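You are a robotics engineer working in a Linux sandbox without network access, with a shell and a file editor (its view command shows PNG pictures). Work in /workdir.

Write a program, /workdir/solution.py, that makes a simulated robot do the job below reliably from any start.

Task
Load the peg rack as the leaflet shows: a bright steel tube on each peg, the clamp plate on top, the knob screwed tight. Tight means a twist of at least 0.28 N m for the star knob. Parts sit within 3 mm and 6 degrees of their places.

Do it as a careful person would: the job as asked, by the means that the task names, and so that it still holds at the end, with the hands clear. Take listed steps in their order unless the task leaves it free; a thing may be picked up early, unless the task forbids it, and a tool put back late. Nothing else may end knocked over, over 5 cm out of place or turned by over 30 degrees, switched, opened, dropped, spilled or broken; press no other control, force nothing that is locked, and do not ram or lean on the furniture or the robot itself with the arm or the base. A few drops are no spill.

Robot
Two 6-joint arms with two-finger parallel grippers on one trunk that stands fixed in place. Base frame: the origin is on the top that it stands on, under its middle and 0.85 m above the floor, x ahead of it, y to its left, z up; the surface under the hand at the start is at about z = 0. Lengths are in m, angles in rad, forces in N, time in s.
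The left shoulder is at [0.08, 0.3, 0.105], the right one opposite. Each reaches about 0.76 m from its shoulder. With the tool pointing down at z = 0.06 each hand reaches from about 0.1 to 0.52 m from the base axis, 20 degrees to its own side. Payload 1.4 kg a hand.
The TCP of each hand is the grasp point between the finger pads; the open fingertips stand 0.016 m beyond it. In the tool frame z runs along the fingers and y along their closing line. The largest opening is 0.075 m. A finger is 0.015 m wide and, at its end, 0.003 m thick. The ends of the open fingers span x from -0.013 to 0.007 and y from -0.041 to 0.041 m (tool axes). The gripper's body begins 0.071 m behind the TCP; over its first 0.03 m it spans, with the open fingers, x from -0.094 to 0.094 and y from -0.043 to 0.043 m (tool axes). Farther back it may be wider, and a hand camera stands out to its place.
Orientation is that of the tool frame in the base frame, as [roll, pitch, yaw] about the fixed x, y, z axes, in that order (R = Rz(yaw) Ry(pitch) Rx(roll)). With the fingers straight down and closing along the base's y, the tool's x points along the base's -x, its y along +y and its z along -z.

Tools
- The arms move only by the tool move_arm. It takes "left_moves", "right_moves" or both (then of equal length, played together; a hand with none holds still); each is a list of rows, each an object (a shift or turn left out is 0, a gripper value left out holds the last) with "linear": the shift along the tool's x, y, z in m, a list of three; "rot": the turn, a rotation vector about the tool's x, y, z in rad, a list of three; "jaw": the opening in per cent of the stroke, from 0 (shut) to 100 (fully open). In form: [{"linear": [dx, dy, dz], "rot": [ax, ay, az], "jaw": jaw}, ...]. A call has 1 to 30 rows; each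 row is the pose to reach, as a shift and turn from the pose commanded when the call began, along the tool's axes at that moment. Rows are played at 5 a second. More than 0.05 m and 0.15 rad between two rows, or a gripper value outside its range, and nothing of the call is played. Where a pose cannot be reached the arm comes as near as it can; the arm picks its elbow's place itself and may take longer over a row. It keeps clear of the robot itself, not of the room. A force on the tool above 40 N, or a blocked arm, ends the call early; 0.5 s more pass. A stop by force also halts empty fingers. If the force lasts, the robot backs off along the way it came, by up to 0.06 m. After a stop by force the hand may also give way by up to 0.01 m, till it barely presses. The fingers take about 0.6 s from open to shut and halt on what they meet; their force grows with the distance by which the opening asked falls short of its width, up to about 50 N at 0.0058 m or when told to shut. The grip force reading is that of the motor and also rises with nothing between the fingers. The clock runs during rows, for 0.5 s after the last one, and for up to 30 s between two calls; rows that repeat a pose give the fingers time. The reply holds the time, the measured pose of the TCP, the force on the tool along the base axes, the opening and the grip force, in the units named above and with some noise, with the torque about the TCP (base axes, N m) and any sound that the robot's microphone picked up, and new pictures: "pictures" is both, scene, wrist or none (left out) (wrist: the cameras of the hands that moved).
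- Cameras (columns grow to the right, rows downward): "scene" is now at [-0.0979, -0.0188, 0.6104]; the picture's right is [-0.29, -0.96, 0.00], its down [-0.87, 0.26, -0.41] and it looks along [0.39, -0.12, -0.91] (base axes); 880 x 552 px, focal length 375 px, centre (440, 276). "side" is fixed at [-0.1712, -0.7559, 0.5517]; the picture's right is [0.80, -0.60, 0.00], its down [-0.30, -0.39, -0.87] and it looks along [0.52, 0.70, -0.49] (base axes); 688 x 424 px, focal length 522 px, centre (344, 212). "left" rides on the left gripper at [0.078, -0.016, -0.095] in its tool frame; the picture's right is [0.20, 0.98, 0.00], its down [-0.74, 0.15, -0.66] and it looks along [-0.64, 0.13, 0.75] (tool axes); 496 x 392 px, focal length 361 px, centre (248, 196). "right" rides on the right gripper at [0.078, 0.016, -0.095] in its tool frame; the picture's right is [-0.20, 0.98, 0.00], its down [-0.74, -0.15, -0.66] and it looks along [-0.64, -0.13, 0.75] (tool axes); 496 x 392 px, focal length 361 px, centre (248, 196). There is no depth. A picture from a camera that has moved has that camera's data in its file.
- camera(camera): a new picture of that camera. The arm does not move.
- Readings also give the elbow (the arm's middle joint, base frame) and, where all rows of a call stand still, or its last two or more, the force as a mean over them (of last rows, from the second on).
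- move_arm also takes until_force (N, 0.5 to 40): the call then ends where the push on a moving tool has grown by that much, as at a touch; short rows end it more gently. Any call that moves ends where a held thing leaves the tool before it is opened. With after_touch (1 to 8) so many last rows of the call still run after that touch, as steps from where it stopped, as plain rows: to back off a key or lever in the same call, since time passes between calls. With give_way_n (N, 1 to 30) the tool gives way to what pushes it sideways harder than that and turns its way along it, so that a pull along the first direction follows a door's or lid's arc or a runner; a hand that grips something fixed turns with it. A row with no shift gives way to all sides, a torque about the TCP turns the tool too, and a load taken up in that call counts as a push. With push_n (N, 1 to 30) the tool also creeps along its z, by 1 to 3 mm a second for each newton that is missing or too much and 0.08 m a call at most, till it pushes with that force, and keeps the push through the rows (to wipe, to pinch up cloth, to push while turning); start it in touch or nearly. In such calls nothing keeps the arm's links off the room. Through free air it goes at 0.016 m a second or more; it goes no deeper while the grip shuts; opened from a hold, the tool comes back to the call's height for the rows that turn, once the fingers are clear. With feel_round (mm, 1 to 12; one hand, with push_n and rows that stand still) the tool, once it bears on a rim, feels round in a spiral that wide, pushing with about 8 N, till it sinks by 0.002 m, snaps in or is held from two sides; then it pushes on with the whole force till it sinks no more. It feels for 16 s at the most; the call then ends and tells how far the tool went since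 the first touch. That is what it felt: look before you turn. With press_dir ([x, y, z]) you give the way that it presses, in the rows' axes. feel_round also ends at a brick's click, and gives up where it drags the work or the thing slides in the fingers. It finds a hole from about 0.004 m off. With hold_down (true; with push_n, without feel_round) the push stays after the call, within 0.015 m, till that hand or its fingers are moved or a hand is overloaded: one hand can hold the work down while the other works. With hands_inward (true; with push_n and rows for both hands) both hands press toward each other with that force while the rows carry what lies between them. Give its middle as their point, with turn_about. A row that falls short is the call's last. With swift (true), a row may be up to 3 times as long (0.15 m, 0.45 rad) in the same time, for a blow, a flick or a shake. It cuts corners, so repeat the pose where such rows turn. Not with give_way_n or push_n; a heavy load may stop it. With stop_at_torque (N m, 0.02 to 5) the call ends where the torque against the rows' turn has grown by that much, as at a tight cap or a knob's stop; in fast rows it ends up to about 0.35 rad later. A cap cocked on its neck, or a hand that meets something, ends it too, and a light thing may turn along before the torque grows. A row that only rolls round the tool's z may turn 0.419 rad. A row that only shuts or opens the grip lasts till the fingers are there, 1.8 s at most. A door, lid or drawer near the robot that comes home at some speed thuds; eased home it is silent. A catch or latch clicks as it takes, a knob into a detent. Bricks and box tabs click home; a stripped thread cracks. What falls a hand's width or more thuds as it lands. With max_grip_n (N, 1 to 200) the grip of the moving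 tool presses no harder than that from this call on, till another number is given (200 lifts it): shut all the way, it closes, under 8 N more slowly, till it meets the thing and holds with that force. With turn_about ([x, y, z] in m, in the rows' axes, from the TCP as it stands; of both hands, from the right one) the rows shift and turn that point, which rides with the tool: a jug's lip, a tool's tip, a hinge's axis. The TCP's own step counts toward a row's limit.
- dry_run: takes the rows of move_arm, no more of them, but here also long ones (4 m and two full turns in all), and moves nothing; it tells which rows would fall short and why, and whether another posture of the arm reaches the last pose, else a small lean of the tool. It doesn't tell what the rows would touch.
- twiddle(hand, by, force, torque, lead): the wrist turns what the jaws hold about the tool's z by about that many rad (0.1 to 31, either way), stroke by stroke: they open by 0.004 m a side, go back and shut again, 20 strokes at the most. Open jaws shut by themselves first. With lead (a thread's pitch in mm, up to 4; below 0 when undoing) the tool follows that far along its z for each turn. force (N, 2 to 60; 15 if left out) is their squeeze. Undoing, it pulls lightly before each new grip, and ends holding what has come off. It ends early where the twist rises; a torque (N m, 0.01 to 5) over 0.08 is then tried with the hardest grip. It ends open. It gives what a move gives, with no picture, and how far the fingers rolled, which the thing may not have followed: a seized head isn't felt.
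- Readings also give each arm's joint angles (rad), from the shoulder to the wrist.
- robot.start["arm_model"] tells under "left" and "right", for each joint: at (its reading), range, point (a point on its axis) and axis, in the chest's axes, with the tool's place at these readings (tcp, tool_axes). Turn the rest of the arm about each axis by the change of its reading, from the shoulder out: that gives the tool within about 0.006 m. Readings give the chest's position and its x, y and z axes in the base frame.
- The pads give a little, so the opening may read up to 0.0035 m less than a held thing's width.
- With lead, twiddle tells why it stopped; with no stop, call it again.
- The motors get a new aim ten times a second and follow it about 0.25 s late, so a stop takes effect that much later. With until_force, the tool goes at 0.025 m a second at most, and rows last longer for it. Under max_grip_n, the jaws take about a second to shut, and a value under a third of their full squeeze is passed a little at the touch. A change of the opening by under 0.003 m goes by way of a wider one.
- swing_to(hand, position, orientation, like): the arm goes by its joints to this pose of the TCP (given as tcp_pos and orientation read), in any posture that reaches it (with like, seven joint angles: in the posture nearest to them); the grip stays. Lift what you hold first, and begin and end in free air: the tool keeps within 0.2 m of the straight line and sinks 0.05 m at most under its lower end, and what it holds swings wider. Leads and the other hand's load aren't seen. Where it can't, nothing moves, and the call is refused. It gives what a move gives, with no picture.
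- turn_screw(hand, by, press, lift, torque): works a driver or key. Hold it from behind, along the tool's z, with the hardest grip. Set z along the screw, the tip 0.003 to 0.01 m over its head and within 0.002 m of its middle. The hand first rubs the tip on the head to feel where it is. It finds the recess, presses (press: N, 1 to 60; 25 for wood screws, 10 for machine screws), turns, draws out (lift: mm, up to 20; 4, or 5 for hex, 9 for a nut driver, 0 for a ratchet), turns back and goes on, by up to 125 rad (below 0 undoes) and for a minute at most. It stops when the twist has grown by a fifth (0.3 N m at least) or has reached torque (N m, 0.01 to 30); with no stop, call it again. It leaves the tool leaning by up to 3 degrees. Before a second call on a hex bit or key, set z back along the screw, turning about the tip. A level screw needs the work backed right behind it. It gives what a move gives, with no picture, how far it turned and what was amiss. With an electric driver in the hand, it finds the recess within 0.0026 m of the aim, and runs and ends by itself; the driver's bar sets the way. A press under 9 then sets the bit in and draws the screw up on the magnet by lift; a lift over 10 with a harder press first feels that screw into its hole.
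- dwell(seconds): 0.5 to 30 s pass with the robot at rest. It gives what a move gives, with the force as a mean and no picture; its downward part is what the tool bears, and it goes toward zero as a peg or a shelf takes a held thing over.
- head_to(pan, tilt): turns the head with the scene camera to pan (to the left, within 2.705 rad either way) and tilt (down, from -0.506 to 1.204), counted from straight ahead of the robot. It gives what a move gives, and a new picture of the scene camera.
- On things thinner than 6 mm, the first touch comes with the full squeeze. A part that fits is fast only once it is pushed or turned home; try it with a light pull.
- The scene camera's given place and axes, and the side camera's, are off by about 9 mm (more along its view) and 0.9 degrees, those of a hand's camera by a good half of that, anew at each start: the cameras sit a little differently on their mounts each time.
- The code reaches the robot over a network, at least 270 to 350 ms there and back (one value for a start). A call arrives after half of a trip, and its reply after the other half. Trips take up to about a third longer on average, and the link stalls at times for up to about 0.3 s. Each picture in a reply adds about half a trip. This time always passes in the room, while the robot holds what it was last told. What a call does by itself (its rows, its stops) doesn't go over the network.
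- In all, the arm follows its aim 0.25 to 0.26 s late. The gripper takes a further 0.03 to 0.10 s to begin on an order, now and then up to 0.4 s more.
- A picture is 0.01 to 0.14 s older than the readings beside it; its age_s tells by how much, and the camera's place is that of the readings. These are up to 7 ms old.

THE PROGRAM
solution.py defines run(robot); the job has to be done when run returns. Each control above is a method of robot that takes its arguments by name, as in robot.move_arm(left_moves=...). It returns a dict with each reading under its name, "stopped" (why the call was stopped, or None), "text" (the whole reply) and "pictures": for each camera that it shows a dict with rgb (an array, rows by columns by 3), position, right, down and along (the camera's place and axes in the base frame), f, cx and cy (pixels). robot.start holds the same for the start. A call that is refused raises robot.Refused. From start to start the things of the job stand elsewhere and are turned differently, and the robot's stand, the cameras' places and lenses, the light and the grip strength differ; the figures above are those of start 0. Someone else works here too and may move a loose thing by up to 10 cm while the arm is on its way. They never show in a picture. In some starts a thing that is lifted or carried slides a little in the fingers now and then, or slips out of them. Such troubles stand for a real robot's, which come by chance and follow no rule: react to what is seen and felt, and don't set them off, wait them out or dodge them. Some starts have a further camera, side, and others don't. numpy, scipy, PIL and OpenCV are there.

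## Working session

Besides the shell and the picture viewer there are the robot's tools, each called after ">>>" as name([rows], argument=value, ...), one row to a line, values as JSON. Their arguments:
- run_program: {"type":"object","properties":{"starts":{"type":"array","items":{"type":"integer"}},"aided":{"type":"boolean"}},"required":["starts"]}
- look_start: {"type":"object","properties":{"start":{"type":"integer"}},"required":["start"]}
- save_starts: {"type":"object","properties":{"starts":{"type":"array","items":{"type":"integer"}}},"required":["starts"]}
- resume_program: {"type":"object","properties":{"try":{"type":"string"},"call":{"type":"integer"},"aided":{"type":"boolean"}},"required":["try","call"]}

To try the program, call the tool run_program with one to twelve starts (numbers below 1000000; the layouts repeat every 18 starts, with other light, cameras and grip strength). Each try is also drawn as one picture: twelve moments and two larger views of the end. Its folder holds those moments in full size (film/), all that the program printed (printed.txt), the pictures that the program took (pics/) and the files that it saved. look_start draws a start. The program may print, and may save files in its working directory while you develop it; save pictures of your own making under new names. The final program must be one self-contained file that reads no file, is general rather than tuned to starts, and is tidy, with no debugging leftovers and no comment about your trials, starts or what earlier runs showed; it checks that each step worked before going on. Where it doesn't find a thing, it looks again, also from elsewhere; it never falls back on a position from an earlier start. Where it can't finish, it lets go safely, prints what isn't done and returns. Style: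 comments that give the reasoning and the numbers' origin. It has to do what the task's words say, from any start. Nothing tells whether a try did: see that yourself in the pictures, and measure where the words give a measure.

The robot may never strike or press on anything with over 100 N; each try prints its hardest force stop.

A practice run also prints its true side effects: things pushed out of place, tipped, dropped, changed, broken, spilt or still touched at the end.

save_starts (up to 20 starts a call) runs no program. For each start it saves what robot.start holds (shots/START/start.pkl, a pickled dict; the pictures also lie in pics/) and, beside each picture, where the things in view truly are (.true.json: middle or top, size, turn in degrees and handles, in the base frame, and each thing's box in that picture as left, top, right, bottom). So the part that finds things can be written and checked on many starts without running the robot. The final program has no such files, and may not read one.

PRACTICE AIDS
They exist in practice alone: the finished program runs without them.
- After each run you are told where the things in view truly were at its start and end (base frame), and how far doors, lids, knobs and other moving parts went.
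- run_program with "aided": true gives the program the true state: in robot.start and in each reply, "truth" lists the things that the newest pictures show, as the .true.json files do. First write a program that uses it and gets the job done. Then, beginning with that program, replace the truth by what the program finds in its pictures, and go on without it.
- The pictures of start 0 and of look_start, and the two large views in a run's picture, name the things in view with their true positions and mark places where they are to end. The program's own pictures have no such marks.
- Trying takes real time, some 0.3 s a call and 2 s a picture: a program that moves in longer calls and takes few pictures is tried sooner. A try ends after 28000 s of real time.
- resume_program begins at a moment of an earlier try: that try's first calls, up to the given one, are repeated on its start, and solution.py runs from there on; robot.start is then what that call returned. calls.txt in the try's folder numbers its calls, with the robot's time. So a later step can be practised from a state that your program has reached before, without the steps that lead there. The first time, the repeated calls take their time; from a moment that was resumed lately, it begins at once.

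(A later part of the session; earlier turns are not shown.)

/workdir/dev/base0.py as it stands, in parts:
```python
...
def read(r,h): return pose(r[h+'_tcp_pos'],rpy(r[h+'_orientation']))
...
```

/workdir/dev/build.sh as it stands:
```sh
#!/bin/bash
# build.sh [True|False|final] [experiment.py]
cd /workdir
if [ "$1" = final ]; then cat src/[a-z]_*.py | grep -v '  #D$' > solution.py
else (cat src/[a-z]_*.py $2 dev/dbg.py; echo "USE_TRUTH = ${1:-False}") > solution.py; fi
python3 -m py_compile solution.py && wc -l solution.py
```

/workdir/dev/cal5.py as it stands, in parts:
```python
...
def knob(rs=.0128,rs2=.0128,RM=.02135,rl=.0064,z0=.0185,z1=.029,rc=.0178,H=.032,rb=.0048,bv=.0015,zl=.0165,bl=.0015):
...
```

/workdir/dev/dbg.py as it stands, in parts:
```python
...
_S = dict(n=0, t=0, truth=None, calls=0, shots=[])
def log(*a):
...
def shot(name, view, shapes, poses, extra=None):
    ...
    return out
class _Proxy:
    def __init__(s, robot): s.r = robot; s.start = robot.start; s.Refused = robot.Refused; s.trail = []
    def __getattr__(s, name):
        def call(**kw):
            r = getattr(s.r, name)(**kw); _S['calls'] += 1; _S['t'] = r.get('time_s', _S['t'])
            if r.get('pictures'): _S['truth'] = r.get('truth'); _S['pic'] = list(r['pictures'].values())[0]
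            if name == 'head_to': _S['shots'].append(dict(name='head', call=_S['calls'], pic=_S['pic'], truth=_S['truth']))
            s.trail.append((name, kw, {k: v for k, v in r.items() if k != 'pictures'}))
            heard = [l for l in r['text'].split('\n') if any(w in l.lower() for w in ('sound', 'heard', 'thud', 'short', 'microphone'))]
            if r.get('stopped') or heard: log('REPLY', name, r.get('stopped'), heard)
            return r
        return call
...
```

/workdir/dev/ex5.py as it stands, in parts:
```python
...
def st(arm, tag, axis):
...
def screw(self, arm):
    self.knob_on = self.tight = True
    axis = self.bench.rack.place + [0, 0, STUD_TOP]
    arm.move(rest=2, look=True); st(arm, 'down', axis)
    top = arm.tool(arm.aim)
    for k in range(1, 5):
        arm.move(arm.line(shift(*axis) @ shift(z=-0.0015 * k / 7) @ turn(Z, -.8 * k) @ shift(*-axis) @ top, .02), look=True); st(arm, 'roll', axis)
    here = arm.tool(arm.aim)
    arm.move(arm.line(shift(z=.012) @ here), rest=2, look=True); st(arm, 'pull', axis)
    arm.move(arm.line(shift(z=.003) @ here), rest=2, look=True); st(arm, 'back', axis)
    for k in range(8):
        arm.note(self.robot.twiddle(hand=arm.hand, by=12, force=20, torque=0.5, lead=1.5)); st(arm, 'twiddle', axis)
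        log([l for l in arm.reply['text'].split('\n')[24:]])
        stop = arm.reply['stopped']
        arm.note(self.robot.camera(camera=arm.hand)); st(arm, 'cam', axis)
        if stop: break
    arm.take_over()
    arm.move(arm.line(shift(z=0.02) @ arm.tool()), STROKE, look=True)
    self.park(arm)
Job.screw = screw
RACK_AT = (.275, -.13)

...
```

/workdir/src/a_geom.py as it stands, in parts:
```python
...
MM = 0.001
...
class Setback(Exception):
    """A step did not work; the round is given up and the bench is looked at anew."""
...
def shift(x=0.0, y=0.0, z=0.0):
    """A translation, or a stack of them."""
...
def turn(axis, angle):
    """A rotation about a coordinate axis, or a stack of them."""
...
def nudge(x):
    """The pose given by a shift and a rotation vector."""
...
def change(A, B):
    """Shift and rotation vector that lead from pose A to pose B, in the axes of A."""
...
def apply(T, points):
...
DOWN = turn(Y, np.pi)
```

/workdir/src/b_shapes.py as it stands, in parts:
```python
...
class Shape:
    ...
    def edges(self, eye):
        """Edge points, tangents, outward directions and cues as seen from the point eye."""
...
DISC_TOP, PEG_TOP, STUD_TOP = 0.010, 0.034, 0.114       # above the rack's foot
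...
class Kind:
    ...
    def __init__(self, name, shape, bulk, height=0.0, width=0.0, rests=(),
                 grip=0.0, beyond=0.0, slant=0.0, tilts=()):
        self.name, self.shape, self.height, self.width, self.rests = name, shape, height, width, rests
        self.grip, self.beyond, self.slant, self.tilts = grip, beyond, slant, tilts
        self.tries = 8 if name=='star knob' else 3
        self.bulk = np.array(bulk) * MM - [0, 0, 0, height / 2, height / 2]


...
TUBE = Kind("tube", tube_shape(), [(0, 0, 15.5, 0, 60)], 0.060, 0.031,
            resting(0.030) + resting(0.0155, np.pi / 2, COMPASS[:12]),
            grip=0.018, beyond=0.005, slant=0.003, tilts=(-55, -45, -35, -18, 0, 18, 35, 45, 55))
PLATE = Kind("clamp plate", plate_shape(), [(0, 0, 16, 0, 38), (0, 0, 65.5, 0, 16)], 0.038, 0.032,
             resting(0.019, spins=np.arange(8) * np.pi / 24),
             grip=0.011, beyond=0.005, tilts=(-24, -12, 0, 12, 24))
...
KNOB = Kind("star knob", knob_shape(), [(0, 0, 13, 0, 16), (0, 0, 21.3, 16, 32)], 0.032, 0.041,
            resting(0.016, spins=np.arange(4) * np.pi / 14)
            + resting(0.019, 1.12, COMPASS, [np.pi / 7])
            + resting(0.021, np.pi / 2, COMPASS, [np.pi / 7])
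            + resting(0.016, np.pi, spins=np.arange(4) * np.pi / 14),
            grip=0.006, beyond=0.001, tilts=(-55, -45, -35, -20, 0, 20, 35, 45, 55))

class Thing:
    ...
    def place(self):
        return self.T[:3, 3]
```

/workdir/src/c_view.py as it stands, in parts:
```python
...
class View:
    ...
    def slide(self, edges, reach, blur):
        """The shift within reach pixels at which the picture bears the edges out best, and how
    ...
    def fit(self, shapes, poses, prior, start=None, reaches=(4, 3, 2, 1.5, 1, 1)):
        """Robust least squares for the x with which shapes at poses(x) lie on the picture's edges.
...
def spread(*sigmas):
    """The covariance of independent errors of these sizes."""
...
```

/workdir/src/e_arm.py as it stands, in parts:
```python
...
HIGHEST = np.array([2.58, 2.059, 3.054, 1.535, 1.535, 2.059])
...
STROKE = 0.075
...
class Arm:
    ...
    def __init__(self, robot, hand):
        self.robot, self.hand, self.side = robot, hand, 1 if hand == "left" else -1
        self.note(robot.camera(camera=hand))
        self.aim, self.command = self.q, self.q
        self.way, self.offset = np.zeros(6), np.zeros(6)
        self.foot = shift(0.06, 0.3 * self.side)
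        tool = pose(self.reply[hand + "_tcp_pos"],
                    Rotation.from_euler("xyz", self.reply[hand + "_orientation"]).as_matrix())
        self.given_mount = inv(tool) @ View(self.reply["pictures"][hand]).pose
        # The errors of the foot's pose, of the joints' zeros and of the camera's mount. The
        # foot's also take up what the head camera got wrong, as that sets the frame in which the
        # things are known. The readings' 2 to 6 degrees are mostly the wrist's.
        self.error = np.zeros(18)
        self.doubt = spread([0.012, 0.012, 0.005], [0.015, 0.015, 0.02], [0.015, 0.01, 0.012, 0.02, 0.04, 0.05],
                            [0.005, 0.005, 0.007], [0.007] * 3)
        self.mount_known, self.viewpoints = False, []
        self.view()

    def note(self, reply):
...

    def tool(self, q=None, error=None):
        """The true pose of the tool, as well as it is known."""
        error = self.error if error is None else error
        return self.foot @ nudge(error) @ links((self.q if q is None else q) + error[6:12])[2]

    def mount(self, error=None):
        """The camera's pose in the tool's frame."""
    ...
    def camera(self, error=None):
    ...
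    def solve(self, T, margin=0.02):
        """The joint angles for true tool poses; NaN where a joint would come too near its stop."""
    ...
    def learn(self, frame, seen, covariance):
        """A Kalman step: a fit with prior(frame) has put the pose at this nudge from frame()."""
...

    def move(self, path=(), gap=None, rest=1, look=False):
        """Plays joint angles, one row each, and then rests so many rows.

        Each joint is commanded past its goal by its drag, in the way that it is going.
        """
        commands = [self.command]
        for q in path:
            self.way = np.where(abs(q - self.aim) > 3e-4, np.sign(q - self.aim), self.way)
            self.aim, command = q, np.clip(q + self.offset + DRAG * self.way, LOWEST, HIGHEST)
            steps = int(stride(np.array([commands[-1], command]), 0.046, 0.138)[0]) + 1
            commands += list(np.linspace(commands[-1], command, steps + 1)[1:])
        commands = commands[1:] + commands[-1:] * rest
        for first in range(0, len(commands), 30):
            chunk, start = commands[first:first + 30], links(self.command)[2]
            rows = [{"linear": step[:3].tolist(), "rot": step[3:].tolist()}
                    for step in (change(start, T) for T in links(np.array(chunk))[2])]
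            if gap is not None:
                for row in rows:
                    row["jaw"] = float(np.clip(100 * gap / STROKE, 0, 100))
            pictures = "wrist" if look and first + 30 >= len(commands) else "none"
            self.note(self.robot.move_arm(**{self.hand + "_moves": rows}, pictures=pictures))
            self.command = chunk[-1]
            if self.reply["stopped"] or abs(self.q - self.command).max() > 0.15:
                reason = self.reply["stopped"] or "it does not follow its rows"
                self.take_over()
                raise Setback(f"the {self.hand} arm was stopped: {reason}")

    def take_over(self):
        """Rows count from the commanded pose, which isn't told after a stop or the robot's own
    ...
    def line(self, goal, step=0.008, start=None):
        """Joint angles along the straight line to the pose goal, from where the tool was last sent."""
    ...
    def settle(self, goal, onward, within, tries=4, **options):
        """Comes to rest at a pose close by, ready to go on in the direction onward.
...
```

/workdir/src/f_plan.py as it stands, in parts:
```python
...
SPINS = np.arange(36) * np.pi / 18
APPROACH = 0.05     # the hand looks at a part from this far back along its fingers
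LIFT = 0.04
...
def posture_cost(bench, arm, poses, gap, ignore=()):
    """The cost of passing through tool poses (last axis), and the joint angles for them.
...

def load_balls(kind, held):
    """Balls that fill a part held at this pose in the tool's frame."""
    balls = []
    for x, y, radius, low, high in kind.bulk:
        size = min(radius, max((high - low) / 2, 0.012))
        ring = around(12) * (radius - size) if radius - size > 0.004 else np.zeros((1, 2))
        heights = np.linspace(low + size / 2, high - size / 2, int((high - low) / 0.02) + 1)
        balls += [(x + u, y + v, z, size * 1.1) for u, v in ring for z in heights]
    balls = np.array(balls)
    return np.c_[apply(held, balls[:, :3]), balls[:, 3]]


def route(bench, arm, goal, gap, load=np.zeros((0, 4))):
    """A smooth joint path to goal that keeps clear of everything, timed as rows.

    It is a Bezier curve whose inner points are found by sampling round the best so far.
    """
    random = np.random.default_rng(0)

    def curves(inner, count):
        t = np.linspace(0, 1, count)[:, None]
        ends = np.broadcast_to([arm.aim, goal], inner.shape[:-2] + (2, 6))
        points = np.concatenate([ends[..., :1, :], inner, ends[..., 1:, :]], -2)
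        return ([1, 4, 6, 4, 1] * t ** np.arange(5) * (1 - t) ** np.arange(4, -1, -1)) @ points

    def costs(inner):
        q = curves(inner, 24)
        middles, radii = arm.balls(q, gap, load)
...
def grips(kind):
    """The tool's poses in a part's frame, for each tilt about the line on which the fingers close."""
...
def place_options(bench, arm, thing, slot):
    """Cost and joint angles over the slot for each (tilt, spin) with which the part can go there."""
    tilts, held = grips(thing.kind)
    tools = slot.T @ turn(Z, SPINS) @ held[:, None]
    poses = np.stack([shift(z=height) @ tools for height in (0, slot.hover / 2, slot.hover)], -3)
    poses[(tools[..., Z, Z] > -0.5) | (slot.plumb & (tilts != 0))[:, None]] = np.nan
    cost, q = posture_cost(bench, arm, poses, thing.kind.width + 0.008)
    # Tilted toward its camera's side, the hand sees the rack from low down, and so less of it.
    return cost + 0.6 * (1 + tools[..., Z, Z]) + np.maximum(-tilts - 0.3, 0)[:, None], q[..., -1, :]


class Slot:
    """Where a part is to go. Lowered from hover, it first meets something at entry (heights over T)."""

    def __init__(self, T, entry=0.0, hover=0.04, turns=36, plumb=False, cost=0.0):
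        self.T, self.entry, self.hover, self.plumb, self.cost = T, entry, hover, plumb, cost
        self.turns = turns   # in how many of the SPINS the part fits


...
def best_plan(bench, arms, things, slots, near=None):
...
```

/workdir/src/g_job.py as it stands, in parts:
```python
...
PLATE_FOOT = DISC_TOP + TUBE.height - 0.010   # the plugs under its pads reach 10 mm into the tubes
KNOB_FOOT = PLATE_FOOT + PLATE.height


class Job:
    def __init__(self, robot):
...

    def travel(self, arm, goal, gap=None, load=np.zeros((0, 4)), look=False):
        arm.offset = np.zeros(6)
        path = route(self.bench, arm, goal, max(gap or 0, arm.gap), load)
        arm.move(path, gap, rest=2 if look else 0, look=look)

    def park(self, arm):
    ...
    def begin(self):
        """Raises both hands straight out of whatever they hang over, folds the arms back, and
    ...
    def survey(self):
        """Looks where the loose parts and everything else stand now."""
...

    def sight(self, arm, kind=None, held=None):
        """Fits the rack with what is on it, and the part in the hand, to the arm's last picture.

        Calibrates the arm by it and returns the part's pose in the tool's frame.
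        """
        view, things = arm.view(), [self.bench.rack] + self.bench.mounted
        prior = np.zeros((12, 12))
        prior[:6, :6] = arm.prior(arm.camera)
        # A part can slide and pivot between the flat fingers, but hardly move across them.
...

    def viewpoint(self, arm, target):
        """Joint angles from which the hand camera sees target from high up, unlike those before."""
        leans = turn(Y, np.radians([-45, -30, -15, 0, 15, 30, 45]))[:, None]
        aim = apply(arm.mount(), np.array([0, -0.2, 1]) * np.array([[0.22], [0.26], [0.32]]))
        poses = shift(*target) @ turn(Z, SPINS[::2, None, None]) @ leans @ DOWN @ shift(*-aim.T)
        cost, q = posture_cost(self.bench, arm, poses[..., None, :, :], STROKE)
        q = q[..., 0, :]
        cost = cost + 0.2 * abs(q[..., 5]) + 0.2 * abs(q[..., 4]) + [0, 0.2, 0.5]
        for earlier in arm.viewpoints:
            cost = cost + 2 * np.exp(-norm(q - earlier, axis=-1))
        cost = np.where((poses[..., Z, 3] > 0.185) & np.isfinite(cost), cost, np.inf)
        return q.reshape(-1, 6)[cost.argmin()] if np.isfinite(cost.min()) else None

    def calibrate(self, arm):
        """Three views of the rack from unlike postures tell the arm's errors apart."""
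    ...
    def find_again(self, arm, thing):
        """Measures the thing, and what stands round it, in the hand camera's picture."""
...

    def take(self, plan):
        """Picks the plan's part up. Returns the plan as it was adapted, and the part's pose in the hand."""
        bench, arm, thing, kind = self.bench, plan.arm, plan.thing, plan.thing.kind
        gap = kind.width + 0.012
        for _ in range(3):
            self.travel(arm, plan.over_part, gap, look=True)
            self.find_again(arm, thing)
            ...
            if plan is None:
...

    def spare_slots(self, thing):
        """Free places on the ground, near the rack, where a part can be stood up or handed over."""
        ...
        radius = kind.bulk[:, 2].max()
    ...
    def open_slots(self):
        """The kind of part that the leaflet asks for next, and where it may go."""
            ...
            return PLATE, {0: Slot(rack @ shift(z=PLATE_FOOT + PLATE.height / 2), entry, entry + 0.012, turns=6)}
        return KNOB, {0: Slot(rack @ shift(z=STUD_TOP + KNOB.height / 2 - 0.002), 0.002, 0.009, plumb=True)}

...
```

```bash
cd /workdir && dev/L $(ls runs | tail -1) 0 330
```

```text
 1 0 Traceback (most recent call last):
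 File "solution.py", line 1494, in run
 try: _run(p)
 ~~~~^^^
 File "solution.py", line 1440, in run
 job = resume(robot); job.round()
 File "solution.py", line 1400, in resume
 job = Job(robot); b = job.bench
 File "solution.py", line 1081, in __init__
 self.arms = [Arm(robot, "left"), Arm(robot, "right")]
 ~~~^^^^^^^^^^^^^^^
 File "solution.py", line 721, in __init__
 self.note(robot.camera(camera=hand))
 ~~~~~~~~~^^^^^^^^^^^^^^^^^^^^^^^^^^^
 File "solution.py", line 738, in note
 joints, flip = reply[self.hand + "_joint angles"], -self.side # the left arm is mirrored
 ~~~~~^^^^^^^^^^^^^^^^^^^^^^^^^^^^^
KeyError: 'left_joint angles'

 1 0 cpu 0
```

```bash
cd /workdir && sed -i 's/self.note(robot.camera(camera=hand))/self.note(robot.start)/' src/e_arm.py && python3 - <<'E'
p='dev/ex5.py'; s=open(p).read()
s=s.replace("    job = Job(robot); b = job.bench\n","    robot.start = robot.move_arm(left_moves=[{'jaw':100}]*5, right_moves=[{'jaw':100}]*5, pictures='wrist')\n    job = Job(robot); b = job.bench\n")
s=s.replace("arm.note(self.robot.camera(camera=arm.hand)); st(arm, 'cam', axis)","log([(t['centre'], t['yaw'], t['tilt']) for t in self.robot.camera(camera=arm.hand)['truth'] if t['name'] == 'star knob'])")
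open(p,'w').write(s)
E
dev/build.sh True dev/ex5.py
```

```text
1501 solution.py
```

>>> resume_program(try="013_start12", call=153, aided=true)

```text
start 12: the program ran to its end; ended at 690 s after 41 calls; force stops 0; side effects: none; picture: runs/015_start12/film.png
truly, at the start (base frame, m): bright tube middle [0.373, 0.038, 0.03], turned 58.0 degrees; bright tube middle [0.165, 0.02, 0.03], turned 149.0 degrees; bright tube middle [0.198, 0.227, 0.03], turned 161.0 degrees; bright tube middle [0.335, 0.224, 0.03], turned -168.0 degrees; bright tube middle [0.178, 0.136, 0.03], turned 38.0 degrees; bright tube middle [0.407, 0.097, 0.03], turned -102.0 degrees; clamp plate middle [0.216, -0.333, 0.031], turned 33.0 degrees; star knob middle [0.239, -0.501, 0.016], turned -69.0 degrees; black cylinder middle [0.461, -0.236, 0.059], turned 58.0 degrees; loose back film margin middle [0.423, 0.401, 0.169], turned to -0.0 degrees (shut -100.0, open 100.0); black cylinder middle [0.41, -0.183, 0.059], turned 21.0 degrees; black cylinder middle [0.512, -0.181, 0.059], turned 95.0 degrees; wooden dowel middle [0.323, 0.44, 0.049], turned -55.0 degrees; emergency stop button middle [0.287, 0.436, 0.145], slid to 0.0 (shut 0.0, open 0.005); black cylinder middle [0.46, -0.13, 0.059], turned -16.0 degrees; teach pendant middle [0.379, 0.522, 0.101], turned -90.0 degrees
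truly, at the end (base frame, m): bright tube middle [0.232, -0.105, 0.052], turned 19.0 degrees; bright tube middle [0.275, -0.081, 0.052], turned 124.0 degrees; bright tube middle [0.232, -0.154, 0.052], turned 100.0 degrees; bright tube middle [0.318, -0.155, 0.052], turned 84.0 degrees; bright tube middle [0.318, -0.106, 0.052], turned -2.0 degrees; bright tube middle [0.276, -0.18, 0.052], turned -154.0 degrees; clamp plate middle [0.276, -0.13, 0.091], turned 90.0 degrees; star knob middle [0.275, -0.13, 0.134], turned -167.0 degrees
truly, parts that move: loose back film margin turns from -100 (shut) to 100 (open) degrees: -0 at the start, -0 to -0 on the way, -0 at the end; emergency stop button slides from 0 (shut) to 5 (open) mm: 0 at the start, 0 to 0 on the way, 0 at the end; loose front film margin turns from -100 (shut) to 100 (open) degrees: 0.1 at the start, 0.1 to 0.1 on the way, 0.1 at the end
setbacks: []
```

```bash
cd /workdir && dev/L $(ls runs | tail -1) 0 330
```

```text
 9 469 PLAN star knob right [ 0.239 -0.501 0.016] -> 0 [ 0.275 -0.13 0.14 ] (0.68, 0.48, 0.13, 0) [-0.68 -0. 2.04 1.11 -0. -1.57] [ 0.83 -0.01 1.71 1.44 -0. -1.61]
 11 480 sight right x [ 12. -6.5 8.3 -58.4 -23.1 33.4] n [ 64 40 34 31 15 31 31 236] [0.9 0.75 0.74 0.78 0.75 0.76 0.63 0.9 ]
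 13 492 sight right x [-4.2 2.1 -2.2 7.1 28.6 3.3] n [ 59 41 39 36 33 32 47 266] [0.86 0.87 0.7 0.67 0.69 0.68 0.89 0.97]
 14 496 sight right x [ 0. 0.2 -0.6 -0.7 2.1 2.1] n [ 64 40 44 31 25 39 40 257] [0.81 0.67 0.85 0.76 0.58 0.78 0.67 0.94]
 15 503 again True [(0.92, array([-2.6, -2.9, 1.6]), array([-0., -0., 1.]))]
 15 503 replan (0.86, 0.39, 0.2, 0) [ 2. 1. -6. -10. 63. -35.]
 19 512 grip 0.0406 56.1 [ 0.5 -0.2 -0.5 0.8 2.2 -2.3]
 21 520 sight right x [-0.1 -0.1 0.6 -0.9 -1.8 -0.6 -0.4 0.2 0.2 0.4 -9.3 9.5] n [ 10 26 7 27 0 0 19 130 26] [0.71 0.96 0.7 0.59 0. 0. 0.48 0.81 0.74]
 22 522 sight right x [ 0.8 -0.3 0.2 1.1 2.6 3.5 -0.5 -0.2 0.6 0.2 -19.5 3.8] n [ 8 26 8 31 0 0 24 137 24] [0.62 0.96 0.8 0.67 0. 0. 0.56 0.85 0.67]
 25 530 over [ 0.2 0.2 -0.3]
 26 531 down -0.003 -0.002 [ 0.4 -0.6 -8. ] [4.6, 4.1, 1.8]
 27 532 down tcp [ 1.2 -1.3 20.3] z [ 0.031 -0.025] q5 -1.61 c-q [ 3. -18. 14. -14. 3. 6.] F [4.1, 2.7, 2.8] M [-0.04, 0.03, 0.02] gap 0.0408 [([0.275, -0.129, 0.137], 19.0, 3)] None None None
 28 535 roll tcp [-0.1 -4.5 18.7] z [-0.006 -0.042] q5 -0.87 c-q [ -3. 10. -15. 6. -12. 23.] F [-3.6, -4.6, -4.7] M [-0.05, 0.14, 0.11] gap 0.0408 [([0.275, -0.13, 0.135], -26.0, 0)] None None None
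 29 538 roll tcp [-0.9 -4.3 18.5] z [-0.03 -0.024] q5 -0.18 c-q [ 0. 13. -19. 11. -4. 32.] F [-3.4, -3.8, -2.7] M [-0.06, 0.43, 0.12] gap 0.0407 [([0.275, -0.13, 0.135], -71.0, 0)] None None None
 30 541 roll tcp [-1.1 -2.1 18.6] z [-0.036 0.005] q5 0.51 c-q [ -0. -17. 9. -12. -1. 29.] F [3.5, 2.4, 1.4] M [0.29, -0.05, 0.12] gap 0.0407 [([0.275, -0.13, 0.135], -117.0, 0)] None None None
 31 544 roll tcp [-1.1 -0.7 17.9] z [-0.028 0.026] q5 1.23 c-q [ -1. -22. 13. -13. -2. 36.] F [3.9, 1.0, 0.6] M [0.54, -0.21, 0.08] gap 0.0407 [([0.275, -0.13, 0.134], -163.0, 0)] None None None
 32 546 pull tcp [-0.4 -0.3 19.5] z [-0.043 0.016] q5 1.24 c-q [ -1. -5. -41. 38. -3. 24.] F [-7.8, -5.6, -13.5] M [0.55, -0.61, 0.14] gap 0.0407 [([0.276, -0.129, 0.135], -164.0, 1)] None None None
 33 548 back tcp [-0.5 -0.4 18.3] z [-0.031 0.023] q5 1.24 c-q [ -1. -25. 6. -7. -3. 22.] F [2.9, 1.4, -1.1] M [0.68, -0.53, 0.07] gap 0.0407 [([0.275, -0.13, 0.135], -164.0, 0)] None None None
 34 620 twiddle tcp [ 0.1 -3.1 -5.5] z [-0.015 0.027] q5 2.05 c-q [ -5. 125. -237. 102. -7. -788.] F [3.2, 1.9, 1.5] M [0.02, -0.05, 0.02] gap 0.0747 0.105 3 None
 34 620 []
 35 620 [([0.275, -0.13, 0.134], -168.0, 0)]
 36 678 REPLY twiddle the arm has no room for the strokes []
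 36 678 twiddle tcp [ -0.6 -7.8 -21. ] z [-0.037 0.024] q5 2.05 c-q [ 13. 117. -291. 143. -0. -788.] F [3.6, 1.3, 3.9] M [-0.1, 0.03, 0.05] gap 0.0364 0.052 3 the arm has no room for the strokes
 36 678 []
 37 678 [([0.275, -0.13, 0.134], -167.0, 0)]
 41 690 cpu 10
```

```bash
cd /workdir && python3 - <<'E'
p='src/g_job.py'; s=open(p).read()

a=s.index('    def sight('); b=s.index('    def viewpoint(')
s=s[:a]+'''    def sight(self, arm, part=None, in_hand=False):
        """Fits the rack, what is on it and one more part to the arm's last picture.

        That calibrates the arm, and corrects the part's pose: in the tool's frame if it is in the
        hand, else in the base frame.
        """
        view, things = arm.view(), [self.bench.rack] + self.bench.mounted
        shapes = [thing.kind.shape for thing in things + [part] if thing]
        prior = np.eye(12)
        prior[:6, :6] = arm.prior(arm.camera)
        if in_hand:   # it can slide and pivot between the flat fingers, but hardly move across them
            prior[6:, 6:] = spread(0.004, 0.001, 0.004, 0.01, part.kind.pivot, 0.2)
        else:         # on the rack it can only sit too high, or turned
            prior[6:, 6:] = spread(0.0005, 0.0005, 0.004, 0.01, 0.01, 0.3)

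        def poses(x):
            back = inv(view.pose @ nudge(x))
            fixed = [back @ thing.T for thing in things]
            return fixed + [(inv(arm.mount()) if in_hand else back) @ part.moved(x[6:])] if part else fixed

        start = np.zeros(12)
        if len(arm.viewpoints) < 3:
            slid, _ = view.slide(view.edges(shapes, poses(start)), 75, 3)
            start[3:5] = slid[1] / view.focal, -slid[0] / view.focal
        if part:
            start[6:] = self.first_guess(view, part, poses(start)[-1], in_hand)
        x, covariance, count, share = view.fit(shapes, poses, prior, start, (8, 6, 4, 3, 2, 1.5, 1, 1))
        log('sight',arm.hand,'x',(x*1000).round(1),'n',count.astype(int),share.round(2))  #D
        shot('sight',view,shapes,poses(x),(arm.mount(),arm.gap,arm.q,things,part and part.kind.name,part and part.T,in_hand))  #D
        borne, seen = count[:len(things)], count[:len(things)] / np.maximum(share[:len(things)], 0.01)
        if borne.sum() < max(40, 0.4 * seen.sum()):
            raise Setback(f"the {arm.hand} camera does not make out the rack")
        arm.learn(arm.camera, x[:6], covariance[:6, :6])
        if part:
            if share[-1] < 0.4:
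                raise Setback(f"the {part.kind.name} is not seen where it should be")
            part.T = part.moved(x[6:])

    def first_guess(self, view, part, seen, in_hand):
        """Where to begin the fit of a part that may have slid in the fingers or been turned."""
        if in_hand:
            guesses = [(x, 0, z, 0, pivot, 0) for x in np.arange(-12, 13, 3) * MM for z in np.arange(-12, 13, 3) * MM
                       for pivot in np.arange(-3, 4) * part.kind.pivot * 1.5]
        else:
            guesses = [(0, 0, z, 0, 0, spin) for z in np.arange(-4, 5, 2) * MM
                       for spin in (np.arange(-4, 4) * np.pi / 28 if part.kind is KNOB else [0])]
        parent, shape = seen @ inv(part.T), [part.kind.shape]
        scores = [view.slide(view.edges(shape, [parent @ part.moved(np.array(x))]), 2, 2)[1]
                  - 3 * norm(x[:3]) - 0.2 * abs(x[4]) for x in guesses]
        return guesses[np.argmax(scores)]

'''+s[b:]

a=s.index('    def take('); b=s.index('    def spare_slots(')
s=s[:a]+'''    def approach(self, plan):
        """Brings the open fingers round the plan's part. Returns the plan as it was adapted."""
        bench, arm, thing, kind = self.bench, plan.arm, plan.thing, plan.thing.kind
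        self.travel(arm, plan.over_part, kind.width + 0.012, look=True)
        for looks in range(5):
            self.find_again(arm, thing)
            plan = best_plan(bench, [arm], [thing], [plan.slot], arm.q)
            if plan is None:
                raise Setback(f"the {kind.name} cannot be gripped as it lies")
            tool = plan.frame @ plan.grip
            way = change(arm.tool(), tool @ shift(z=-CLOSE))
            log('replan',plan.info,(way*1000).round())  #D
            if norm(way[:3]) > 0.035 or norm(way[3:]) > 0.25:
                self.travel(arm, plan.over_part, look=True)
                continue
            # The fingers open as wide as keeps them clearest of both the part and its neighbours.
            gaps = kind.width + np.array([0.008, 0.012, 0.018, 0.026])
            gap = gaps[np.argmin([posture_cost(bench, arm, tool @ shift(z=[0, -0.02]), gap)[0] for gap in gaps])]
            last = looks > 0 and norm(way[:3]) < 0.005
            arm.settle(tool @ shift(z=-CLOSE), tool[:3, Z], 0.0012, 3, gap=gap, look=not last)
            if last:
                arm.move(arm.line(tool, 0.006))
                log('at',gap,(change(tool,arm.tool())*1000).round(1))  #D
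                if norm(change(tool, arm.tool())[:3]) > 0.007:
                    raise Setback(f"the fingers are held up on their way round the {kind.name}")
                return plan
        raise Setback(f"the {kind.name} does not stay where it is")

    def take(self, plan):
        """Picks the plan's part up. Returns the plan as it was adapted."""
        plan = self.approach(plan)
        arm, thing, kind = plan.arm, plan.thing, plan.thing.kind
        arm.move(gap=0, rest=2)
        log('grip',arm.gap,arm.reply[arm.hand+'_gripper_force'])  #D
        if not arm.grips(kind):
            raise Setback(f"the fingers missed the {kind.name}")
        # Shutting has centred the part and squared it to the fingers; it keeps its spin.
        held = inv(arm.tool()) @ plan.frame
        held[:3, :3] = (turn(X, np.arctan(held[Y, Z] / held[Z, Z]) * abs(held[Z, Z])) @ held)[:3, :3]
        held[Y, 3] = 0
        if kind is not TUBE:
            held = held @ inv(plan.frame) @ thing.T
        self.bench.loose.remove(thing)
        arm.load, arm.source = Thing(kind, held), arm.tool()
        arm.move(arm.line(shift(z=LIFT) @ arm.source, 0.012), rest=0)
        return plan

    # Putting it down

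    def put(self, plan, on_rack):
        """Carries the held part to the slot and lowers it there, with a few newtons at the end."""
        arm, slot, part = plan.arm, plan.slot, plan.arm.load

        def tool_at(height):
            now = inv(slot.T) @ arm.tool() @ part.T
            spin, step = np.arctan2(now[Y, X] - now[X, Y], now[X, X] + now[Y, Y]), 2 * np.pi / slot.turns
            if slot.turns < len(SPINS):
                spin = np.round(spin / step) * step
            return shift(z=height) @ slot.T @ turn(Z, spin) @ inv(part.T)

        def height():
            return (arm.tool() @ part.T)[Z, 3] - slot.T[Z, 3]

        self.travel(arm, plan.over_slot, look=on_rack)
        # If it catches, it is tried again a little to either side, first along the camera's view,
        # which is what the pictures tell least well.
        for aside in np.array([(0, 0), (0, 0), (1.5, 0), (-1.5, 0), (0, 1.5), (0, -1.5), (3, 0), (-3, 0)]) * MM:
            if on_rack:
                self.sight(arm, part, in_hand=True)
                arm.settle(tool_at(slot.entry + 0.005), PLUMB, 0.002, 2, look=True)
                self.sight(arm, part, in_hand=True)
            top = tool_at(slot.entry + 0.004)
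            top[:2, 3] += top[:2, :2] @ aside
            arm.settle(top, PLUMB, 0.0007 if on_rack else 0.002)
            log('over',((arm.tool()-top)[:3,3]*1000).round(1))  #D
            for depth in (slot.entry - 0.012, -0.004) if slot.entry > 0.015 else (-0.004,):
                arm.move(arm.line(shift(z=depth - slot.entry - 0.004) @ top, 0.004))
                log('down',round(depth,3),round(height(),4),((arm.tool()-top)[:3,3]*1000).round(1),arm.reply[arm.hand+'_ft_force'])  #D
                if height() > depth + 0.008:
                    break
            if height() < part.kind.seated or not on_rack:
                return
            arm.move(arm.line(tool_at(slot.hover)), rest=2, look=True)
        raise Setback(f"the {part.kind.name} does not go on")

    def release(self, arm, rise):
        """Lets the part go and rises from it. Returns the part as it then stands."""
        part = Thing(arm.load.kind, arm.tool() @ arm.load.T)
        arm.move(gap=part.kind.width + 0.008, rest=3)
        arm.load = None
        arm.move(arm.line(shift(z=rise) @ arm.tool(arm.aim)), rest=2, look=True)
        return part

'''+s[b:]

a=s.index("        return KNOB, {0: Slot")
s=s[:a]+'''        seat = rack @ shift(z=STUD_TOP - LEAD_IN + KNOB.height / 2)
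        return KNOB, {0: Slot(seat, LEAD_IN, LEAD_IN + 0.008, screwed=True)}

    def choose(self, things, slots):
        """The plan for this round: straight to the rack, or by way of a spare place if that is far easier."""
        plan = best_plan(self.bench, self.arms, things, slots)
        if plan is None or plan.cost > 2.5:
            relay = self.relay(things, slots)
            if plan is None or (relay and relay.cost + 1 < plan.cost):
                plan = relay
        if plan is None:
            raise Setback(f"no hand can bring the {things[0].kind.name} to the rack")
        return plan

    def round(self):
        """Looks over the bench and brings one part to the rack, or nearer to it."""
        bench = self.bench
        self.survey()
        kind, slots = self.open_slots()
        things = [thing for thing in bench.loose if thing.kind is kind]
        if not things:
            raise Setback(f"no {kind.name} was found")
        plan = self.choose(things, list(slots.values()))
        while len(plan.arm.viewpoints) < 3:
            self.calibrate(plan.arm)
            plan = self.choose(things, list(slots.values()))
        arm, key = plan.arm, next((k for k, slot in slots.items() if slot is plan.slot), None)
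        log('PLAN',kind.name,arm.hand,plan.thing.place.round(3),'->',key,plan.slot.T[:3,3].round(3),plan.info,plan.over_part.round(2),plan.over_slot.round(2))  #D
        for other in self.arms:
            if other is not arm:
                self.park(other)
        self.put(self.take(plan), key is not None)
        if key is None:
            bench.loose.append(self.release(arm, plan.slot.hover))
        elif kind is KNOB:
            self.screw(arm)
        else:
            self.release(arm, plan.slot.hover)
            part = Thing(kind, plan.slot.T)
            self.sight(arm, part)
            log('seated',((part.T-plan.slot.T)[:3,3]*1000).round(1))  #D
            bench.mounted.append(Thing(kind, plan.slot.T))
            if kind is TUBE:
                self.filled.add(key)
            else:
                self.plate_on = True

    # Screwing the knob down

    def stroke(self, arm, height):
        """Joint angles for the longest clockwise turn that the hand can make about the stud."""
        spins = np.arange(0, 2 * np.pi, 0.12)
        q = arm.solve(self.bench.rack.T @ shift(z=height) @ turn(Z, -spins) @ DOWN, 0.0)
        q = q[abs(q[:, 5]) < HIGHEST[5] - 0.25]   # the rest of the roll's range is for building up torque
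        q = q[np.argsort(q[:, 5])]
        return np.split(q, np.flatnonzero(np.diff(q[:, 5]) > 0.2) + 1)

    def screw(self, arm):
        rack = self.bench.rack
        for stroke in range(40):
            height = (arm.tool(arm.aim))[Z, 3] - rack.place[Z] if stroke == 0 else knob.place[Z] - rack.place[Z] + KNOB.grip + KNOB.beyond
            runs = self.stroke(arm, height - 0.001)
            if stroke == 0:
                run = min(runs, key=lambda run: abs(run[:, 5] - arm.q[5] - 0.3).min())
                run = run[run[:, 5] > arm.q[5]]
            else:
                run = max(runs, key=len)
                back = np.concatenate(runs)
                arm.move(back[back[:, 5] < arm.q[5]][::-1][:None], rest=0)
                arm.settle(arm.tool(run[0]), PLUMB, 0.0015, 2)
                arm.move(gap=0, rest=2)
            twisted = arm.move(run, torque=0.25)
            st(arm,'turned %d'%len(run))  #D
            if arm.load:
                knob, arm.load = Thing(KNOB, arm.tool() @ arm.load.T), None
                knob.T = rack.T @ shift(z=STUD_TOP - LEAD_IN + KNOB.height / 2)
            arm.move(gap=KNOB.width + 0.012, rest=3, look=True)
            self.sight(arm, knob)
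            log('knob',((knob.place-rack.place-[0,0,KNOB_FOOT+.016])*1000).round(1),[(t['centre'], t['yaw'], t['tilt']) for t in _S['truth'] or [] if t['name'] == 'star knob'])  #D
            if twisted:
                arm.take_over()
                break
        self.knob_on = self.tight = True
        TIGHT(self, arm, knob)  #D
        arm.move(arm.line(shift(z=0.015) @ arm.tool()), STROKE, look=True)
        self.park(arm)


def run(robot):
    job = Job(robot)
    job.begin()
    setbacks = 0
    while not job.tight and setbacks < 3:
        try:
            job.round()
        except Setback as setback:
            log('SETBACK',setback)  #D
            setbacks += 1
            if any(arm.load for arm in job.arms):
                break


'''
s=s.replace('''    def travel(self, arm, goal, gap=None, load=np.zeros((0, 4)), look=False):
        arm.offset = np.zeros(6)
        path = route(self.bench, arm, goal, max(gap or 0, arm.gap), load)''','''    def travel(self, arm, goal, gap=None, look=False):
        arm.offset = np.zeros(6)
        path = route(self.bench, arm, goal, max(gap or 0, arm.gap))''')
s=s.replace("KNOB_FOOT = PLATE_FOOT + PLATE.height\n","KNOB_FOOT = PLATE_FOOT + PLATE.height\nLEAD_IN = 0.007   # the knob slides this far over the stud before its thread begins\nPLUMB = np.array([0, 0, -1.0])\n")
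open(p,'w').write(s)

p='src/f_plan.py'; s=open(p).read()
s=s.replace("APPROACH = 0.05     # the hand looks at a part from this far back along its fingers","APPROACH, CLOSE = 0.05, 0.033   # the hand looks at a part from this far back along its fingers")
s=s.replace('''def load_balls(kind, held):
    """Balls that fill a part held at this pose in the tool's frame."""
    balls = []
    for x, y, radius, low, high in kind.bulk:''','''def load_balls(part):
    """Balls that fill a part in the hand."""
    balls = []
    for x, y, radius, low, high in part.kind.bulk:''').replace("apply(held, balls[:, :3])","apply(part.T, balls[:, :3])")
s=s.replace("def route(bench, arm, goal, gap, load=np.zeros((0, 4))):","def route(bench, arm, goal, gap):")
s=s.replace("    random = np.random.default_rng(0)\n","    random = np.random.default_rng(0)\n    load = load_balls(arm.load) if arm.load else np.zeros((0, 4))\n")
s=s.replace('''    poses = np.stack([shift(z=height) @ tools for height in (0, slot.hover / 2, slot.hover)], -3)
    poses[(tools[..., Z, Z] > -0.5) | (slot.plumb & (tilts != 0))[:, None]] = np.nan''','''    poses = [tools @ turn(Z, angle) for angle in (0.6, 1.2)] if slot.screwed else []
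    poses = np.stack(poses + [shift(z=height) @ tools for height in (0, slot.hover / 2, slot.hover)], -3)
    poses[(tools[..., Z, Z] > -0.5) | (slot.screwed & (tilts != 0))[:, None]] = np.nan''')
s=s.replace("turns=36, plumb=False, cost=0.0","turns=36, screwed=False, cost=0.0").replace("self.T, self.entry, self.hover, self.plumb, self.cost = T, entry, hover, plumb, cost","self.T, self.entry, self.hover, self.screwed, self.cost = T, entry, hover, screwed, cost")
open(p,'w').write(s)

p='src/e_arm.py'; s=open(p).read()
s=s.replace("        self.mount_known, self.viewpoints = False, []\n","        self.mount_known, self.viewpoints = False, []\n        self.load = self.source = None   # the part in the hand, and the tool's pose where it was taken\n")
s=s.replace('''    def tool(self, q=None''','''    def grips(self, kind):
        """Whether the shut fingers hold something of this kind's width; the pads give by up to 3.5 mm."""
        return -0.005 < self.gap - kind.width < 0.003

    def tool(self, q=None''')
s=s.replace("def move(self, path=(), gap=None, rest=1, look=False):","def move(self, path=(), gap=None, rest=1, look=False, torque=None):")
s=s.replace('''            self.note(self.robot.move_arm(**{self.hand + "_moves": rows}, pictures=pictures))
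            self.command = chunk[-1]
''','''            limit = {"stop_at_torque": torque} if torque else {}
            self.note(self.robot.move_arm(**{self.hand + "_moves": rows}, pictures=pictures, **limit))
            self.command = chunk[-1]
            if torque and self.reply["stopped"]:
                self.command = self.q
                return True
''')
open(p,'w').write(s)

p='src/b_shapes.py'; s=open(p).read()
s=s.replace("grip=0.0, beyond=0.0, slant=0.0, tilts=()):","grip=0.0, beyond=0.0, slant=0.0, tilts=(), pivot=0.08, seated=0.005):")
s=s.replace("        self.tries =","        self.pivot, self.seated = pivot, seated\n        self.tries =")
s=s.replace("tilts=(-55, -45, -35, -20, 0, 20, 35, 45, 55))","tilts=(-55, -45, -35, -20, 0, 20, 35, 45, 55), pivot=0.015, seated=0.0035)")
s=s.replace('''        return self.T[:3, 3]
''','''        return self.T[:3, 3]

    def moved(self, x):
        """Its pose after a shift x[:3], a lean x[3:5] about its middle and a spin x[5] about its axis."""
        return shift(*self.place) @ nudge(np.r_[x[:5], 0]) @ shift(*-self.place) @ self.T @ turn(Z, x[5])
''')
open(p,'w').write(s)

s=open('dev/ex5.py').read()
a=s.index('def st('); b=s.index('RACK_AT = (')
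s=s[:a]+'''
def TIGHT(job, arm, knob):
    rack = job.bench.rack
    runs = job.stroke(arm, knob.place[Z] - rack.place[Z] + .006); run = max(runs, key=len)
    back = np.concatenate(runs); arm.move(back[back[:, 5] < arm.q[5]][::-1], rest=0)
    arm.settle(arm.tool(run[0]), PLUMB, 0.0015, 2); arm.move(gap=0, rest=2)
    T = arm.tool(arm.aim)
    for k in range(1, 14):
        try: arm.move(arm.line(T @ turn(Z, .04 * k)), rest=3, look=True, torque=5)
        except Setback as e: log(e); break
        st(arm, 'tight %.2f' % (.04 * k))
    arm.move(gap=.055, rest=3, look=True); st(arm, 'open')
'''+s[b:]
open('dev/ex5.py','w').write(s)
s=open('dev/dbg.py').read()
s=s.replace("class _Proxy:",'''def st(arm, tag):
    r = arm.reply; T = arm.tool()
    log(tag, 'tcp', (T[:3, 3] * 1000).round(1), 'q5', round(arm.q[5], 3), 'c-q', ((arm.command - arm.q) * 1000).round(), 'F', r[arm.hand + '_ft_force'], 'M', r[arm.hand + '_ft_torque'], 'gap', arm.gap,
        [(t['centre'][2], t['yaw']) for t in r.get('truth') or [] if t['name'] in ('star knob', 'clamp plate')] if r.get('pictures') else '', r['stopped'])
if 'TIGHT' not in globals(): TIGHT = lambda *a: 0
class _Proxy:''')
open('dev/dbg.py','w').write(s)
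E
sed -i 's/abs(self.q - self.command).max() > 0.15/abs(self.q - self.command)[:5].max() > 0.15/' src/e_arm.py
dev/build.sh True dev/ex5.py
```

```text
1584 solution.py
```

>>> resume_program(try="013_start12", call=153, aided=true)

```text
start 12: the program ran to its end; ended at 609 s after 53 calls; force stops 0; side effects: none; picture: runs/016_start12/film.png
truly, at the start (base frame, m): bright tube middle [0.373, 0.038, 0.03], turned 58.0 degrees; bright tube middle [0.165, 0.02, 0.03], turned 149.0 degrees; bright tube middle [0.198, 0.227, 0.03], turned 161.0 degrees; bright tube middle [0.335, 0.224, 0.03], turned -168.0 degrees; bright tube middle [0.178, 0.136, 0.03], turned 38.0 degrees; bright tube middle [0.407, 0.097, 0.03], turned -102.0 degrees; clamp plate middle [0.216, -0.333, 0.031], turned 33.0 degrees; star knob middle [0.239, -0.501, 0.016], turned -69.0 degrees; black cylinder middle [0.461, -0.236, 0.059], turned 58.0 degrees; loose back film margin middle [0.423, 0.401, 0.169], turned to -0.0 degrees (shut -100.0, open 100.0); black cylinder middle [0.41, -0.183, 0.059], turned 21.0 degrees; black cylinder middle [0.512, -0.181, 0.059], turned 95.0 degrees; wooden dowel middle [0.323, 0.44, 0.049], turned -55.0 degrees; emergency stop button middle [0.287, 0.436, 0.145], slid to 0.0 (shut 0.0, open 0.005); black cylinder middle [0.46, -0.13, 0.059], turned -16.0 degrees; teach pendant middle [0.379, 0.522, 0.101], turned -90.0 degrees
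truly, at the end (base frame, m): bright tube middle [0.231, -0.105, 0.052], turned 19.0 degrees; bright tube middle [0.274, -0.081, 0.052], turned 124.0 degrees; bright tube middle [0.231, -0.155, 0.052], turned 100.0 degrees; bright tube middle [0.317, -0.155, 0.052], turned 84.0 degrees; bright tube middle [0.318, -0.106, 0.052], turned -2.0 degrees; bright tube middle [0.275, -0.18, 0.052], turned -154.0 degrees; clamp plate middle [0.274, -0.13, 0.091], turned 90.0 degrees; star knob middle [0.275, -0.13, 0.133], turned -10.0 degrees
truly, parts that move: loose back film margin turns from -100 (shut) to 100 (open) degrees: -0 at the start, -0 to -0 on the way, -0 at the end; emergency stop button slides from 0 (shut) to 5 (open) mm: 0 at the start, 0 to 0 on the way, 0 at the end; loose front film margin turns from -100 (shut) to 100 (open) degrees: 0.1 at the start, 0.1 to 0.1 on the way, 0.1 at the end
setbacks: []
```

```bash
cd /workdir && dev/L $(ls runs | tail -1) 1 230 | sed 's/ n \[.*//' | awk '/turned/{t++} !(t>1 && /sight/)'
```

```text
 14 495 PLAN star knob right [ 0.239 -0.501 0.016] -> 0 [ 0.275 -0.13 0.135] (0.76, 0.48, 0.22, 0) [-0.64 -0.03 2.06 1.13 0.06 -1.74] [ 0.85 -0. 1.7 1.47 0.06 -1.8 ]
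 15 503 again True [(0.93, array([-2.5, -4.8, 3.1]), array([-0., 0., 1.]))]
 15 503 replan (0.71, 0.33, 0.22, 0) [ 4. 1. 13. 0. -1. 5.]
 16 506 again True [(0.92, array([ 0.1, 0.5, -1.3]), array([ 0., -0., 1.]))]
 16 506 replan (0.89, 0.38, 0.22, 0) [ 0. 1. -0. -3. 1. -1.]
 19 513 grip 0.0405 55.9
 21 520 sight right x [ 0.2 0.2 0.8 -0.2 0.2 0.1 -1. 0.3 0.2 1.1 -1.3 18.5]
 22 524 sight right x [ 0.1 0.6 1.2 -1.5 2.4 -0.8 0. 0. 0. 0.8 0.1 -0.8]
 23 528 over [ 0.3 -0.4 -0.3]
 24 530 down -0.004 0.0018 [ 1.1 -1.6 -9.1] [4.3, 5.1, 8.1]
 26 539 turned 33 tcp [ 273.1 -128.7 143. ] q5 1.688 c-q [ 5. -13. 30. -30. -4. 17.] F [5.1, 3.8, 6.9] M [-0.57, 0.46, 0.09] gap 0.0405 None
 27 541 sight right x [ 0.6 0.2 0.7 -3.4 2.6 1.2 -0. 0.2 1. -3.7 -0.9 156.4]
 27 541 knob [-0. 0.2 10. ] [([0.275, -0.13, 0.134], 163.0, 0)]
 33 562 sight right x [ 0.5 0.2 -0.4 1.4 -0.8 -0.7 -0.2 -0.5 -1. 2. -0.9 185.3]
 33 562 knob [-0.3 -0.3 9. ] [([0.275, -0.13, 0.133], 19.0, 0)]
 38 574 tight 0.04 tcp [ 275. -129.8 140.4] q5 -1.723 c-q [ 6. 10. -7. -18. 10. 17.] F [-1.7, -4.6, 0.2] M [-0.14, 0.41, 0.08] gap 0.0405 [(0.091, 90.0), (0.133, 17.0)] None
 39 576 tight 0.08 tcp [ 275. -130.1 139.9] q5 -1.684 c-q [ 7. 9. -9. -18. 10. 19.] F [-1.1, -4.4, 0.4] M [-0.14, 0.4, 0.05] gap 0.0405 [(0.091, 90.0), (0.133, 15.0)] None
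 40 578 tight 0.12 tcp [ 275. -129.5 140.4] q5 -1.653 c-q [ 5. 13. -11. -16. 10. 28.] F [-1.3, -3.4, 0.2] M [-0.4, 0.67, 0.09] gap 0.0405 [(0.091, 90.0), (0.133, 13.0)] None
 41 580 tight 0.16 tcp [ 275. -129.6 140.4] q5 -1.611 c-q [ 6. 12. -10. -16. 10. 27.] F [-1.4, -3.1, 0.0] M [-0.37, 0.61, 0.09] gap 0.0405 [(0.091, 90.0), (0.133, 11.0)] None
 42 582 tight 0.20 tcp [ 275.2 -129.7 140.4] q5 -1.569 c-q [ 6. 12. -10. -16. 9. 25.] F [-2.3, -3.8, 0.1] M [-0.28, 0.57, 0.08] gap 0.0405 [(0.091, 90.0), (0.133, 9.0)] None
 43 584 tight 0.24 tcp [ 275. -129.7 139.8] q5 -1.522 c-q [ 5. 8. -8. -18. 9. 17.] F [-2.6, -5.9, 0.1] M [0.12, 0.35, 0.09] gap 0.0405 [(0.091, 90.0), (0.133, 6.0)] None
 44 586 tight 0.28 tcp [ 276.3 -130.7 140.3] q5 -1.491 c-q [ -3. 11. -10. -15. 9. 26.] F [-2.7, -2.1, 0.3] M [-0.27, 0.58, 0.11] gap 0.0405 [(0.091, 90.0), (0.133, 4.0)] None
 45 588 tight 0.32 tcp [ 275.9 -131.2 140.2] q5 -1.447 c-q [ -3. 11. -10. -17. 9. 21.] F [-2.8, -3.8, 0.0] M [-0.01, 0.54, 0.08] gap 0.0405 [(0.091, 90.0), (0.133, 2.0)] None
 46 590 tight 0.36 tcp [ 276. -131.1 140.2] q5 -1.407 c-q [ -4. 11. -10. -17. 7. 20.] F [-2.8, -4.4, -0.1] M [0.03, 0.53, 0.06] gap 0.0405 [(0.091, 90.0), (0.133, -1.0)] None
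 47 592 tight 0.40 tcp [ 276.1 -130.7 140.2] q5 -1.379 c-q [ -5. 13. -13. -14. 7. 31.] F [-1.5, -1.9, -0.3] M [-0.44, 0.84, 0.06] gap 0.0405 [(0.091, 90.0), (0.133, -2.0)] None
 48 594 tight 0.44 tcp [ 275.2 -131.1 140.1] q5 -1.34 c-q [ -7. 15. -15. 12. 7. 30.] F [-1.4, -1.6, -0.4] M [-0.29, 0.71, 0.05] gap 0.0405 [(0.091, 90.0), (0.133, -5.0)] None
 49 596 tight 0.48 tcp [ 275.6 -131.6 140. ] q5 -1.297 c-q [ -5. 12. -13. 10. 7. 25.] F [-2.3, -3.7, 0.0] M [-0.09, 0.5, 0.08] gap 0.0405 [(0.091, 90.0), (0.133, -7.0)] None
 50 598 tight 0.52 tcp [ 275.1 -131.9 140.3] q5 -1.258 c-q [ -6. 14. -13. 9. 5. 25.] F [-1.6, -3.4, -0.1] M [-0.03, 0.63, 0.03] gap 0.0405 [(0.091, 90.0), (0.133, -10.0)] None
 51 600 open tcp [ 274.3 -132.3 140.2] q5 -1.244 c-q [ -5. 12. -11. 6. 7. 11.] F [-4.1, -3.8, -3.2] M [0.08, 0.01, 0.04] gap 0.0551 [(0.091, 90.0), (0.133, -10.0)] None
 53 608 cpu 14
```

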